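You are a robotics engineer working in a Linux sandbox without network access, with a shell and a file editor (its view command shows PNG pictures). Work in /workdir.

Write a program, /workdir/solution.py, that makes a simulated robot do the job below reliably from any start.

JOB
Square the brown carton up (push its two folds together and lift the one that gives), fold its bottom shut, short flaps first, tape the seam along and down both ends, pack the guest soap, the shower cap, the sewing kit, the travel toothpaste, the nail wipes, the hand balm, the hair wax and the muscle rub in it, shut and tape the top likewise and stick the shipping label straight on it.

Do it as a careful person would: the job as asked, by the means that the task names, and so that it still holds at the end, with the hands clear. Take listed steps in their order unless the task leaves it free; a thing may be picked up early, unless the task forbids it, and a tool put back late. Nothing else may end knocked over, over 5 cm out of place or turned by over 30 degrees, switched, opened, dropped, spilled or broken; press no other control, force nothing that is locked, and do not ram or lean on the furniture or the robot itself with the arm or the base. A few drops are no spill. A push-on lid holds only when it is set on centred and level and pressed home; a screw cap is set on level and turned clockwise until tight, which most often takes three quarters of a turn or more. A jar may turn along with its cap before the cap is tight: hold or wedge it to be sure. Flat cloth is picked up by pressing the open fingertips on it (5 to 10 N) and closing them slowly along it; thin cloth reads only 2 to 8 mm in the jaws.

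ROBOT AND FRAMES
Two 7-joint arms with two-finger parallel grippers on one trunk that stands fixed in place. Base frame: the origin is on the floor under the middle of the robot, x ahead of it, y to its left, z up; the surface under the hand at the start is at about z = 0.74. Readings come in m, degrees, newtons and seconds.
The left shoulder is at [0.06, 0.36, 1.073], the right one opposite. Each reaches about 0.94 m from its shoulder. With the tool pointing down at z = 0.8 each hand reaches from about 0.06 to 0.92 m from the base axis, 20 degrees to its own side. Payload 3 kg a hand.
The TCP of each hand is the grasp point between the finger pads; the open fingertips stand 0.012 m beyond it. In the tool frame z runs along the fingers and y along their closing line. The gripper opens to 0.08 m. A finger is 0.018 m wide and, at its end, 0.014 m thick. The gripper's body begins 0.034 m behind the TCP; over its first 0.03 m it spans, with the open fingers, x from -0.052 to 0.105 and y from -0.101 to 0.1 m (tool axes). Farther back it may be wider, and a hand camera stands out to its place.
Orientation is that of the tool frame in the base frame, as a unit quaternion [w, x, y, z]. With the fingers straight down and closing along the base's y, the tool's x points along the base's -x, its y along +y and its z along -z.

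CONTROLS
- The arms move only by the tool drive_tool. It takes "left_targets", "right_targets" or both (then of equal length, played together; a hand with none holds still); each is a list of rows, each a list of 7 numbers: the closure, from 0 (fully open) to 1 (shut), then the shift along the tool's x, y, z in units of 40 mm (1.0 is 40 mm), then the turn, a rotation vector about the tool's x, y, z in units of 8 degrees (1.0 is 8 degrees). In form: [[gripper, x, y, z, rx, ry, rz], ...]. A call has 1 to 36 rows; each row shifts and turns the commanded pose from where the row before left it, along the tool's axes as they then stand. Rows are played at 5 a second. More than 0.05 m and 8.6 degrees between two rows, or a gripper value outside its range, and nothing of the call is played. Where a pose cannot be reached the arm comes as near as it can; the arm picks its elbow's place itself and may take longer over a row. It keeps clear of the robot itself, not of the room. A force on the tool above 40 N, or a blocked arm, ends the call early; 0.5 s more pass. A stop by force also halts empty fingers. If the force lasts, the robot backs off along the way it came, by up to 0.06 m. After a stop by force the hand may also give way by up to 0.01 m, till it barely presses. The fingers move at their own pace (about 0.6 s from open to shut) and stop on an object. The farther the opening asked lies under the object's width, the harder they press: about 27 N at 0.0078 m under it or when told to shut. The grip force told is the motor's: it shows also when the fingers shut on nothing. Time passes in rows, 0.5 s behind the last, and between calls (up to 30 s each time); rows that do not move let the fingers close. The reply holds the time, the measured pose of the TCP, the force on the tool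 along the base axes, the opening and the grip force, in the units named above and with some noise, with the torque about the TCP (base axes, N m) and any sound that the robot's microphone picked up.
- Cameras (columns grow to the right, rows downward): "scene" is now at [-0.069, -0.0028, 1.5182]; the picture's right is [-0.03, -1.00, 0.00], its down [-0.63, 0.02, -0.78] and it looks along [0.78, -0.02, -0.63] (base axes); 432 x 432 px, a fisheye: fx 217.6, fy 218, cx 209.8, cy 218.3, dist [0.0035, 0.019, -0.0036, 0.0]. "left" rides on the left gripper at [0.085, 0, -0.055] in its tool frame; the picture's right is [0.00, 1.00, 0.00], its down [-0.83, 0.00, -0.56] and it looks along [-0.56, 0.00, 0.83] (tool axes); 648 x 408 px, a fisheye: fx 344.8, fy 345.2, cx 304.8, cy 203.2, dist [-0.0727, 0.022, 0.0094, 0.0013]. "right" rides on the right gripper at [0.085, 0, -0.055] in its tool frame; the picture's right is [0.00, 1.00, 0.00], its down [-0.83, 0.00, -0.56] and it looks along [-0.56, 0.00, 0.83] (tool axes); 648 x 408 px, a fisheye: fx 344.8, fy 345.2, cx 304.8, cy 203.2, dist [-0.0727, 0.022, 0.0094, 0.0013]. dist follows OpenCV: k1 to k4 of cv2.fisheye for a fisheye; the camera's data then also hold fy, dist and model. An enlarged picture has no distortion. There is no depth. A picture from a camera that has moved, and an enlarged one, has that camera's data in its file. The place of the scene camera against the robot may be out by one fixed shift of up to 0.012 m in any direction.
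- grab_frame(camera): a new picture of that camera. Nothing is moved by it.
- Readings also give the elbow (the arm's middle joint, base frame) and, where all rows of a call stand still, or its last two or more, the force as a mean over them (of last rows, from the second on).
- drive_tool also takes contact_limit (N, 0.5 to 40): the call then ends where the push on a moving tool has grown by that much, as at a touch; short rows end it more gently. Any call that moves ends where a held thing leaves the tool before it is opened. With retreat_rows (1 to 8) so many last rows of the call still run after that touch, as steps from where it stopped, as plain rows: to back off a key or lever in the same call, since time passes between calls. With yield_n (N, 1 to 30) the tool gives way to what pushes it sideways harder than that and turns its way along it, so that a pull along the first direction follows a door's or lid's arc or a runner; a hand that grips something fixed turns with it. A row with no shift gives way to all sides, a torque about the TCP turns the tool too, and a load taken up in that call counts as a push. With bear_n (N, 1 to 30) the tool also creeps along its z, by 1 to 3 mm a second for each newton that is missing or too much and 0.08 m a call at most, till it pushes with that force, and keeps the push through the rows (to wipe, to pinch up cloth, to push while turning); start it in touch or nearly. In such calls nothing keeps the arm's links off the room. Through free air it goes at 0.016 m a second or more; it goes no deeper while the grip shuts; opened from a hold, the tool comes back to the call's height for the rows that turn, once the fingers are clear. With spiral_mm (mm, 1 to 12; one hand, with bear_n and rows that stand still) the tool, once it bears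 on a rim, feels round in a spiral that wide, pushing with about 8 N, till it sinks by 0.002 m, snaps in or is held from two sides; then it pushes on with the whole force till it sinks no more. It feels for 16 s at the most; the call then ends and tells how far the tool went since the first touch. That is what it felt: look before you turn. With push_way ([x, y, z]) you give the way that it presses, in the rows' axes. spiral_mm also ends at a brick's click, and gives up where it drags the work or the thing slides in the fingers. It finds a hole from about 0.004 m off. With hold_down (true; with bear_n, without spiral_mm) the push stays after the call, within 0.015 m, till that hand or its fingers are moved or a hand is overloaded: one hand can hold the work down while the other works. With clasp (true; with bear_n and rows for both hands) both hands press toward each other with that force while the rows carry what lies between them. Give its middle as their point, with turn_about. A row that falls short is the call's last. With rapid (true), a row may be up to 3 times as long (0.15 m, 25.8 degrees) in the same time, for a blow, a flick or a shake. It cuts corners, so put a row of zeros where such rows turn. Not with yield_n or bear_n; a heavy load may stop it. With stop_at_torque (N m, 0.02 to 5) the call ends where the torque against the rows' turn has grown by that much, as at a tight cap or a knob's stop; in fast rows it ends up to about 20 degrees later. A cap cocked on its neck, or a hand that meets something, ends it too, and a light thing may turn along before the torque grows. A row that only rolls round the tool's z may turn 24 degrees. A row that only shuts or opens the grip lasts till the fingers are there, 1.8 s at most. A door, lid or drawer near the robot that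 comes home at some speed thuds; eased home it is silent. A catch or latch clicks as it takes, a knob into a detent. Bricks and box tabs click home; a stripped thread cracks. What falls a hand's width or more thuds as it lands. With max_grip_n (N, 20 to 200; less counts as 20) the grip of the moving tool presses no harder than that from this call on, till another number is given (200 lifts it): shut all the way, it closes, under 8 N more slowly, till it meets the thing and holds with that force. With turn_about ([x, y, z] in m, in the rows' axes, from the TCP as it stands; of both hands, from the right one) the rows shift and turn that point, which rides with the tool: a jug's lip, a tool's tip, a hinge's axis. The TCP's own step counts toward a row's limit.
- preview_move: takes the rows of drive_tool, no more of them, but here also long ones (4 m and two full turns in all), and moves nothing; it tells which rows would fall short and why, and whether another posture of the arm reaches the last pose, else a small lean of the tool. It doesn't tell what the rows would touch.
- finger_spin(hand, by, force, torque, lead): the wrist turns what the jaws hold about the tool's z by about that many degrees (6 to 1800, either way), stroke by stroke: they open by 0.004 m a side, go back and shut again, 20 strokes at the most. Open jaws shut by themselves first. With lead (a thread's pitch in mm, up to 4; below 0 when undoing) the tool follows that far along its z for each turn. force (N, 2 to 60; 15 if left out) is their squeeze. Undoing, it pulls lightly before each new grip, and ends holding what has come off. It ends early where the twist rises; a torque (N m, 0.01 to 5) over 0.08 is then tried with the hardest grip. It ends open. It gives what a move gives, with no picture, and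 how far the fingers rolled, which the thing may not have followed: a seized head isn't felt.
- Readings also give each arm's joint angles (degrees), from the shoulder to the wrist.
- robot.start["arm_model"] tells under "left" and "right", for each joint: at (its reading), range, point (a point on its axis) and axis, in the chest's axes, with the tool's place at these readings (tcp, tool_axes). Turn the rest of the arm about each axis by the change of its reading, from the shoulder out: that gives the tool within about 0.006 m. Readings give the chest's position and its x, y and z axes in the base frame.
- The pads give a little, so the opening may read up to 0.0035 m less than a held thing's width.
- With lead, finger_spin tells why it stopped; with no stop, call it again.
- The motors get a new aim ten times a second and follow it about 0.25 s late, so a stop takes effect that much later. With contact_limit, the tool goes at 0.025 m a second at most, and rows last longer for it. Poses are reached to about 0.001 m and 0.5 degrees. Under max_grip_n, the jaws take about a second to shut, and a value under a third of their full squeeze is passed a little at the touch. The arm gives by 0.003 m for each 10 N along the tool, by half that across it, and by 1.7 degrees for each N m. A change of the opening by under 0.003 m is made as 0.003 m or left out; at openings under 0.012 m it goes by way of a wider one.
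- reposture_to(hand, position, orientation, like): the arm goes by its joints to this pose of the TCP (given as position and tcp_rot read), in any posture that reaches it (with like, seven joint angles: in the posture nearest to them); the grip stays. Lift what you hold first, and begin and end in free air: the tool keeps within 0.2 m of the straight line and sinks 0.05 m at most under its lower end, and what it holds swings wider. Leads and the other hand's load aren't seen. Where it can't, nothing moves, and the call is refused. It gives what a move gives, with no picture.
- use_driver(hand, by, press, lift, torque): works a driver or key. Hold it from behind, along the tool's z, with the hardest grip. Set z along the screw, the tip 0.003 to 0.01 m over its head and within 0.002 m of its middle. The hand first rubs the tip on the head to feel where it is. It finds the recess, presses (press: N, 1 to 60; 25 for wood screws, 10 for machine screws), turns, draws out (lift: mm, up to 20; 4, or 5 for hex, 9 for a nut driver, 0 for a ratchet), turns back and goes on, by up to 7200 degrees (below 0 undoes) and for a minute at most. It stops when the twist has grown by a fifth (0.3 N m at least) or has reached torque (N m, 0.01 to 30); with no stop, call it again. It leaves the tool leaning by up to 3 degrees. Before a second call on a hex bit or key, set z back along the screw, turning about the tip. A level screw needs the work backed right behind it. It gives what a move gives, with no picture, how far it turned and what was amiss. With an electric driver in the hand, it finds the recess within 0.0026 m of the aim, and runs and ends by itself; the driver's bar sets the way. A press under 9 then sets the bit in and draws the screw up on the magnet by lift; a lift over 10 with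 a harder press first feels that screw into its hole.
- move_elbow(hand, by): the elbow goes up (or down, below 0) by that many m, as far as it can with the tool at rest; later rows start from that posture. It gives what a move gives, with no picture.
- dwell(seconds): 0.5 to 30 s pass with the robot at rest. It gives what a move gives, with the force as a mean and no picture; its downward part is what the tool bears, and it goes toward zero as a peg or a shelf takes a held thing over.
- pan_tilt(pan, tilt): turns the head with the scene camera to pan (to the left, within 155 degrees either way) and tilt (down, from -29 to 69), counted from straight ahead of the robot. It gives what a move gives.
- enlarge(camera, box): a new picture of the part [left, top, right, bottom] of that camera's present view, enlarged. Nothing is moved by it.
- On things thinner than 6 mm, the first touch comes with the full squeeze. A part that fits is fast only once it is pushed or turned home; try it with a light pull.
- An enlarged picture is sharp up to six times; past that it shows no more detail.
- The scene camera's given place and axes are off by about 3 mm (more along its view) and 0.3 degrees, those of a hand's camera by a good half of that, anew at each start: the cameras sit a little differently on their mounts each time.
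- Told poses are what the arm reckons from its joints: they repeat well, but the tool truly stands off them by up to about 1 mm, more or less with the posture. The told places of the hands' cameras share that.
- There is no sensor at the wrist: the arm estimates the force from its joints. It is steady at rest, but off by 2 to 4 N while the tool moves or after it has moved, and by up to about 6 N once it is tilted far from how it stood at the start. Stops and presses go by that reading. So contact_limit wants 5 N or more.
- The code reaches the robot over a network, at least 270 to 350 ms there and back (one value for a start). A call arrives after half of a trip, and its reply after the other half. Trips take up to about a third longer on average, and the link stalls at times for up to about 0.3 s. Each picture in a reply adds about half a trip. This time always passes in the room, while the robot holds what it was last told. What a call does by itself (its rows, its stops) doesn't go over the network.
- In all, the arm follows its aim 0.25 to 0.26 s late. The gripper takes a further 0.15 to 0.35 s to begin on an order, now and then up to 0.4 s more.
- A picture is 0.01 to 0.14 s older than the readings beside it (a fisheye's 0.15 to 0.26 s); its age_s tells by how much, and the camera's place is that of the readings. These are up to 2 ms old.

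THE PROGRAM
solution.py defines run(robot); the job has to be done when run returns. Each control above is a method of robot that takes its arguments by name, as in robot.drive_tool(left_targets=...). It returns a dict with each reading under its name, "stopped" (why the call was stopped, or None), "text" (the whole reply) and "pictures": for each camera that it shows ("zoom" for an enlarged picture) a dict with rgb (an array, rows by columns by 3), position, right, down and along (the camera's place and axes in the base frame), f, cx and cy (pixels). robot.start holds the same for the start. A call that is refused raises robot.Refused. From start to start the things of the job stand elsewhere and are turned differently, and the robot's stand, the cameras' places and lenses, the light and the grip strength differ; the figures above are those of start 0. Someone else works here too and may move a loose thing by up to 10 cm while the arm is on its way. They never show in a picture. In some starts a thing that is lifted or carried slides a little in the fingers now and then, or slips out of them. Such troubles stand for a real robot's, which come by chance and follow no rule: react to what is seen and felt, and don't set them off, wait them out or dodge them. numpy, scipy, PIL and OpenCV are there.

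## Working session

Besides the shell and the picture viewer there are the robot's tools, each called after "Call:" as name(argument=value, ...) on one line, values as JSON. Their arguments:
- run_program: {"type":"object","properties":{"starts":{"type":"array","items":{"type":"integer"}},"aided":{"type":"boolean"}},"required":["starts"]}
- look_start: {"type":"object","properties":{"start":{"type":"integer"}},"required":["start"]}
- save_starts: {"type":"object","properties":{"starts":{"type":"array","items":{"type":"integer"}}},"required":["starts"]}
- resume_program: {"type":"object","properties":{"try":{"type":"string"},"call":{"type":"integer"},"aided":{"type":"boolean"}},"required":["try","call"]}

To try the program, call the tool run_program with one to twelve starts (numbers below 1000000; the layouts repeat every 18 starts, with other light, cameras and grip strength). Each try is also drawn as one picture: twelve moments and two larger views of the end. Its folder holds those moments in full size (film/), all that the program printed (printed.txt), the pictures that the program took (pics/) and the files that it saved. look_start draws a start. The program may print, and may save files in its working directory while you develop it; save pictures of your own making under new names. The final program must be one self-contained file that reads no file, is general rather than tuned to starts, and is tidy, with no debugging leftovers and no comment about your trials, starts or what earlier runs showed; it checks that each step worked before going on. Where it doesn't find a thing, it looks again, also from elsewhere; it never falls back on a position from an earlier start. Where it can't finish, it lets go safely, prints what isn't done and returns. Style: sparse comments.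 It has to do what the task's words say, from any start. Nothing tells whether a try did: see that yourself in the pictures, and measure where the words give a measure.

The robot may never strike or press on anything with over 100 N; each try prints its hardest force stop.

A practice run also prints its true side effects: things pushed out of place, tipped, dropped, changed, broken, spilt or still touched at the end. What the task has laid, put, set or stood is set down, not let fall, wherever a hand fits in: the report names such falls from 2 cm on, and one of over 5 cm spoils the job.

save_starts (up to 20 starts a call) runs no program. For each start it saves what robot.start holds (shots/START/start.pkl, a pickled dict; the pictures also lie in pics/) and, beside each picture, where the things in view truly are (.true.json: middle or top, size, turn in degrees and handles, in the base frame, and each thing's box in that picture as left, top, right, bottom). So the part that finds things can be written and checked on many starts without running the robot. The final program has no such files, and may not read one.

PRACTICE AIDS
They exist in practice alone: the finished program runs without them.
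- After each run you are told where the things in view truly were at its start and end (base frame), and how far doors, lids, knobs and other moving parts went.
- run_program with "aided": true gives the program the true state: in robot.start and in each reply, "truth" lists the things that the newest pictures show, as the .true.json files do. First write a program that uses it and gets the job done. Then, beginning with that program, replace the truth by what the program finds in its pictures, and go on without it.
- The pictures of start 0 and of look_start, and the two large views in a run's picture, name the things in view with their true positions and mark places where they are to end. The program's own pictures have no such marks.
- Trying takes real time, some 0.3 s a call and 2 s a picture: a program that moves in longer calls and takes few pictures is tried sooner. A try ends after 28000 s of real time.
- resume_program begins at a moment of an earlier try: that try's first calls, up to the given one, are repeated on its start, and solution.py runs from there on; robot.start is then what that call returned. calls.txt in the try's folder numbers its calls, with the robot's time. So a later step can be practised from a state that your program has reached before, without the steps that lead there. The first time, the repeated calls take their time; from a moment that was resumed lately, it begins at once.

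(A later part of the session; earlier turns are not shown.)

View /tmp/a.png

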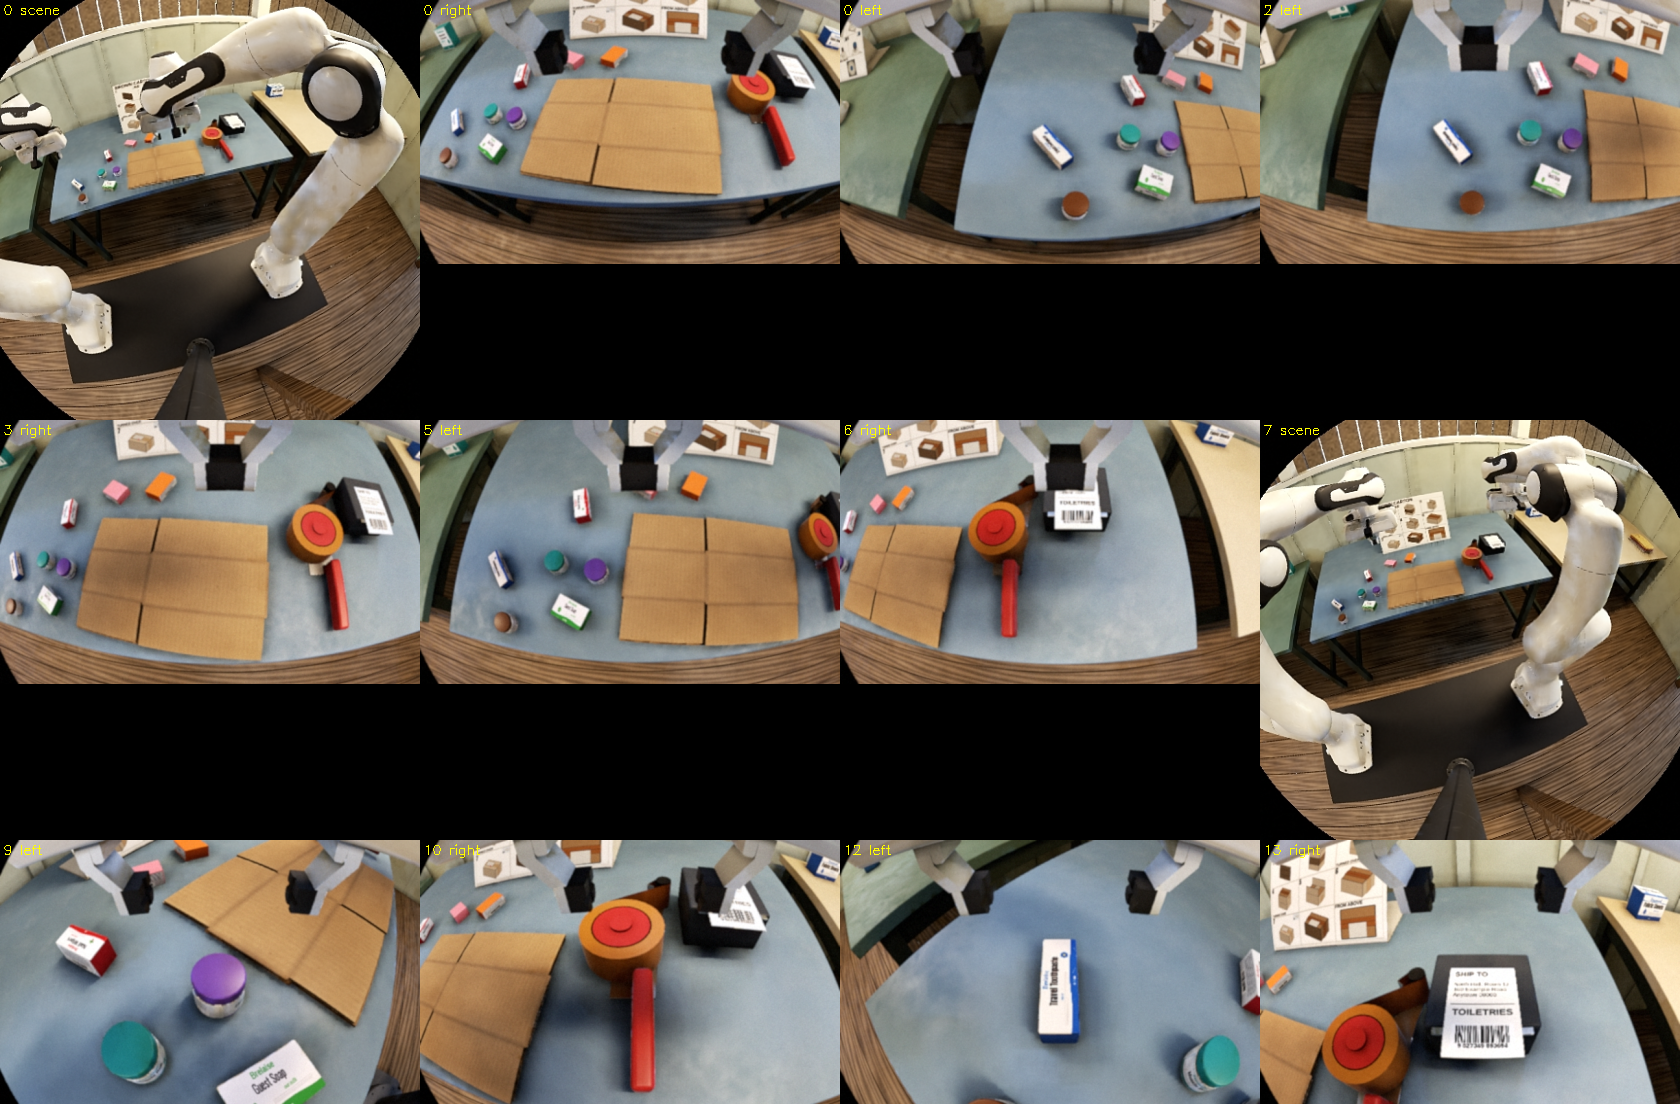

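```bash
cd /workdir; ls; ls dev
```

```text
__pycache__
dev
pics
runs
shots
solution.py
start0
base.py
core.py
dbg.py
e1.py
e10.py
e11.py
e12.py
e13.py
e14.py
e14base.py
e15.py
e16.py
e16base.py
e17.py
e18.py
e18base.py
e19.py
e2.py
e20.py
e21.py
e22.py
e23.py
e23base.py
e24.py
e3.py
e4.py
e5.py
e6.py
e7.py
e8.py
e9.py
handview.py
kin.py
l.sh
layouts.py
log.sh
mk.sh
mont.py
ortho.py
rec.py
s1.py
show.py
v.sh
```

```bash
cd /workdir/dev; cat core.py; echo ------; cat dbg.py; echo -----; cat mk.sh; echo ----; cat s1.py
```

```text
import numpy as np
import cv2
from scipy.spatial.transform import Rotation

HANDS = ('left', 'right')
UP = np.array([0., 0., 1.])
DOWN = np.diag([-1., 1., -1., 1.])
TIP = 0.012


def unit(v):
    v = np.asarray(v, float)
    return v / np.linalg.norm(v, axis=-1, keepdims=True)


def shift(x, y=None, z=None):
    T = np.eye(4)
    T[:3, 3] = x if y is None else (x, y, z)
    return T


def turn(axis, degrees):
    if isinstance(axis, str):
        axis = np.eye(3)['xyz'.index(axis)]
    T = np.eye(4)
    T[:3, :3] = Rotation.from_rotvec(unit(axis) * np.radians(degrees)).as_matrix()
    return T


def apply(T, points):
    return np.asarray(points, float) @ T[:3, :3].T + T[:3, 3]


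def inverse(T):
    out = np.eye(4)
    out[:3, :3] = T[:3, :3].T
    out[:3, 3] = -T[:3, :3].T @ T[:3, 3]
    return out


def rotvec(T):
    return Rotation.from_matrix(T[:3, :3]).as_rotvec()


def apart(A, B):
    D = inverse(A) @ B
    return np.linalg.norm(D[:3, 3]), np.degrees(np.linalg.norm(rotvec(D)))


def blend(A, B, s):
    T = np.eye(4)
    T[:3, :3] = A[:3, :3] @ Rotation.from_rotvec(rotvec(inverse(A) @ B) * s).as_matrix()
    T[:3, 3] = A[:3, 3] + (B[:3, 3] - A[:3, 3]) * s
    return T


def tool(point, heading=0., lean=0., roll=0.):
    """Tool pose: fingers down, then leaning so that they point toward `heading`; the camera is on the
    side that faces away from the heading, or wherever `roll` about the fingers puts it."""
    return shift(point) @ turn('z', heading) @ turn('y', -lean) @ DOWN @ turn('z', roll)


def project(pic, points):
    d = np.asarray(points, float) - pic['position']
    x, y, z = d @ pic['right'], d @ pic['down'], d @ pic['along']
    if pic.get('model') == 'fisheye':
        r = np.hypot(x, y) + 1e-12
        t, k = np.arctan2(r, z), pic['dist']
        s = t * (1 + k[0] * t ** 2 + k[1] * t ** 4 + k[2] * t ** 6 + k[3] * t ** 8) / r
    else:
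        s = 1 / np.maximum(z, 1e-6)
    return np.stack([pic['cx'] + pic['f'] * x * s, pic['cy'] + pic.get('fy', pic['f']) * y * s], -1)


def rays(pic, uv):
    uv = np.asarray(uv, float)
    x, y = (uv[..., 0] - pic['cx']) / pic['f'], (uv[..., 1] - pic['cy']) / pic.get('fy', pic['f'])
    z = np.ones_like(x)
    if pic.get('model') == 'fisheye':
        r, k = np.hypot(x, y) + 1e-12, pic['dist']
        t = r.copy()
        for _ in range(6):
            t = t - (t * (1 + k[0] * t ** 2 + k[1] * t ** 4 + k[2] * t ** 6 + k[3] * t ** 8) - r) / (
                1 + 3 * k[0] * t ** 2 + 5 * k[1] * t ** 4 + 7 * k[2] * t ** 6 + 9 * k[3] * t ** 8)
        x, y, z = x / r * np.sin(t), y / r * np.sin(t), np.cos(t)
    return unit(x[..., None] * pic['right'] + y[..., None] * pic['down'] + z[..., None] * pic['along'])


def on_plane(pic, uv, z):
    d = rays(pic, uv)
    return pic['position'] + d * ((z - pic['position'][2]) / d[..., 2])[..., None]


class Arms:
    def __init__(self, robot):
        self.robot = robot
        self.now = robot.start
        self.aim = {h: self.pose(h) for h in HANDS}
        self.opening = {h: self.now[h + '_width'] for h in HANDS}

    def pose(self, hand):
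        w, x, y, z = self.now[hand + '_tcp_rot']
        T = shift(self.now[hand + '_position'])
        T[:3, :3] = Rotation.from_quat([x, y, z, w]).as_matrix()
        return T

    def force(self, hand):
        return np.array(self.now[hand + '_force'])

    def width(self, hand):
        return self.now[hand + '_width']

    def go(self, left=None, right=None, speed=0.2, spin=40., rest=0, open_left=None, open_right=None, **options):
        """Drives the hands through their poses (one, or a list), in step with each other."""
        paths = {h: (p if isinstance(p, list) else [p]) for h, p in zip(HANDS, (left, right)) if p is not None}
        for h, w in zip(HANDS, (open_left, open_right)):
            if w is not None:
                self.opening[h] = w
                paths.setdefault(h, [self.aim[h]])
        legs = max(len(p) for p in paths.values())
        paths = {h: [self.aim[h]] + p + [p[-1]] * (legs - len(p)) for h, p in paths.items()}
        cost = [max(max(d / speed, a / spin) * 5 for d, a in (apart(p[i], p[i + 1]) for p in paths.values())) + 1e-9
                for i in range(legs)]
        marks = np.concatenate([[0], np.cumsum([c if c < 2 else np.ceil(c) for c in cost])])
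        steps = np.interp(np.linspace(0, marks[-1], int(np.ceil(marks[-1])) + 1)[1:], marks, np.arange(legs + 1))
        steps = list(steps) + [legs] * rest
        for first in range(0, len(steps), 36):
            rows = {}
            for h, p in paths.items():
                rows[h + '_targets'] = []
                for s in steps[first:first + 36]:
                    i = min(int(s), legs - 1)
                    T = blend(p[i], p[i + 1], s - i)
                    D = inverse(self.aim[h]) @ T
                    row = [np.clip(1 - self.opening[h] / 0.08, 0, 1), *(D[:3, 3] / 0.04), *(np.degrees(rotvec(D)) / 8)]
                    rows[h + '_targets'].append([round(float(v), 5) for v in row])
                    self.aim[h] = T
            self.now = self.robot.drive_tool(**rows, **options)
            why = self.now['stopped'] or ('reach' if 'out of reach' in self.now['text'] else None)
            if why:
                for h in paths:
                    self.aim[h] = self.pose(h)
                return why

    def look(self, camera):
        return self.robot.grab_frame(camera=camera)['pictures'][camera]

    def zoom(self, camera, pic, point, half):
        height, width = pic['rgb'].shape[:2]
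        u, v = project(pic, point)
        u, v = int(np.clip(u, half, width - half)), int(np.clip(v, half, height - half))
        return self.robot.enlarge(camera=camera, box=[u - half, v - half, u + half, v + half])['pictures']['zoom']
------
import pickle, time, os, sys, glob, shutil
np.set_printoptions(precision=4, suppress=True, linewidth=200)
REPLAY = None
class Spy:
    """development wrapper: logs every call, keeps the truth, replays an earlier try's replies"""
    def __init__(s, robot):
        s._r = robot; s.start = robot.start; s.Refused = robot.Refused; s.n = 0; s.truth = {}; s.fresh = {}; s.log = open('log.txt', 'w'); s.t0 = time.time(); s.t = 0
        s.old, s.upto = (glob.glob(f'/workdir/runs/{REPLAY[0]:03d}_*')[0], REPLAY[1]) if REPLAY else (None, 0)
        os.makedirs('p', exist_ok=True); s.rec = open('rec.pkl', 'wb'); s.past = []
        if s.old:
            with open(s.old + '/rec.pkl', 'rb') as f:
                s.past = [pickle.load(f) for _ in range(s.upto + 1)]
            s.start = s._full(s.past[0][2])
        s._keep('start', {}, s.start, s.past[0][2] if s.old else None); s._take(s.start)
    def _full(s, o):
        o = dict(o)
        if o.get('pictures'):
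            o['pictures'] = {c: dict(p, rgb=cv2.imread(glob.glob(p['rgb'])[0])[..., ::-1].copy()) for c, p in o['pictures'].items()}
        return o
    def _keep(s, name, kw, o, thin=None):
        if thin is None:
            thin = dict(o)
            if o.get('pictures'):
                thin['pictures'] = {}
                for c, p in o['pictures'].items():
                    cv2.imwrite(f'p/{s.n:03d}_{c}.png', p['rgb'][..., ::-1], [cv2.IMWRITE_PNG_COMPRESSION, 1])
                    thin['pictures'][c] = dict(p, rgb=s._home() + f'/p/{s.n:03d}_{c}.png')
        pickle.dump((name, kw, thin), s.rec); s.rec.flush()
    def _home(s):
        return os.getcwd()
    def _take(s, o):
        t = o.get('truth')
        if t:
            s.fresh = {x['name']: x for x in (t['things'] if isinstance(t, dict) else t)}
            s.truth.update(s.fresh)
    def __getattr__(s, name):
        f = getattr(s._r, name)
        def call(**kw):
            s.n += 1
            if s.n <= s.upto:
                name0, kw0, thin = s.past[s.n]; o = s._full(thin)
                if name0 != name: raise RuntimeError(f'replay mismatch at {s.n}: {name0} vs {name}')
                if repr(kw0) != repr(kw): s.say('REPLAY DIFFERS at', s.n)
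                s._keep(name0, kw0, o, thin)
            else:
                o = f(**kw); s._keep(name, kw, o)
            if o.get('pictures'): s._take(o)
            s.t = o.get('t', s.t)
            line = f"#{s.n} t={s.t} {name} " + ' '.join(f"{k}={len(v) if 'targets' in k else v}" for k, v in kw.items())
            if 'left_position' in o:
                for h in HANDS:
                    w_, x_, y_, z_ = o[h+'_tcp_rot']; Z = Rotation.from_quat([x_, y_, z_, w_]).as_matrix()[:, 2]
                    line += f"\n    {h[0]} p={o[h+'_position']} z={np.round(Z,2).tolist()} F={o[h+'_force']} M={o[h+'_ft_torque']} w={o[h+'_width']} g={o[h+'_gripper_force']} q={o[h+'_joint angles']}"
                known = ('stops so far', 't:', 'left_', 'right_', 'chest', 'head', 'left joints', 'right joints')
                extra = [l for l in o['text'].split('\n') if not l.startswith(known)]
                if extra or o['stopped']: line += f"\n    !! " + ' | '.join(extra)
            s.log.write(line + '\n'); s.log.flush()
            return o
        return call
    def say(s, *a):
        s.log.write('>> ' + ' '.join(str(x) for x in a) + '\n'); s.log.flush()
    def parts(s):
        short = lambda k: k.replace('brown carton ', '').replace(' flap', '').replace('bottom', 'B').replace('top', 'T')
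        s.say({short(k): v['now'] for k, v in s.fresh.items() if 'now' in v}, {k[-6:]: (v.get('centre'), v.get('yaw'), v.get('tilt')) for k, v in s.fresh.items() if k in ('brown carton',)})
def snap(a, P=(0.68, -0.03, 0.82), half=60):
    z = a.zoom('scene', a.robot.start['pictures']['scene'], P, half); a.robot.parts(); return z

-----
#!/bin/bash
# mk.sh file.py [run call]
cd /workdir/dev; cat core.py dbg.py $1 > ../solution.py
if [ -n "$2" ]; then sed -i "s/^REPLAY = None/REPLAY = ($2, $3)/" ../solution.py; fi
python3 -m py_compile ../solution.py
----
def run(robot):
    r = Spy(robot); a = Arms(r)
    V = lambda x, y: tool([x, y, 1.06], 0, -12)
    a.go(V(.62, .33), V(.64, -.18), open_left=0, open_right=0, speed=.24, rest=1); a.look('left'); a.look('right')
    a.go(V(.64, .08), V(.64, -.48), speed=.24, rest=1); a.look('left'); a.look('right'); a.look('scene')
    g = r.truth['red tape gun']; G = shift(g['centre'][0], g['centre'][1], .74) @ turn('z', g['yaw'])
    l = r.truth['shipping label']; L = shift(l['centre']) @ turn('z', l['yaw'] + 90)
    goods = sorted([t for k, t in r.truth.items() if 'size' in t and max(t['size']) < .09 and 'carton' not in k and np.hypot(t['centre'][0] - .06, t['centre'][1] - .36) < .78], key=lambda t: t['centre'][1])
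    def hover(t): return tool([t['centre'][0], t['centre'][1], .85], (t['yaw'] + 90) % 180 - 90)
    a.go(hover(goods[0]), G @ tool([-.08, -.0175, .19]), open_left=.07, open_right=.05, speed=.24, rest=1); a.look('left'); a.look('right')
    a.go(hover(goods[-1]), L @ tool([-.04, 0, .15], 0, 10), speed=.24, rest=1); a.look('left'); a.look('right')
    r.say(r.truth.keys())
```

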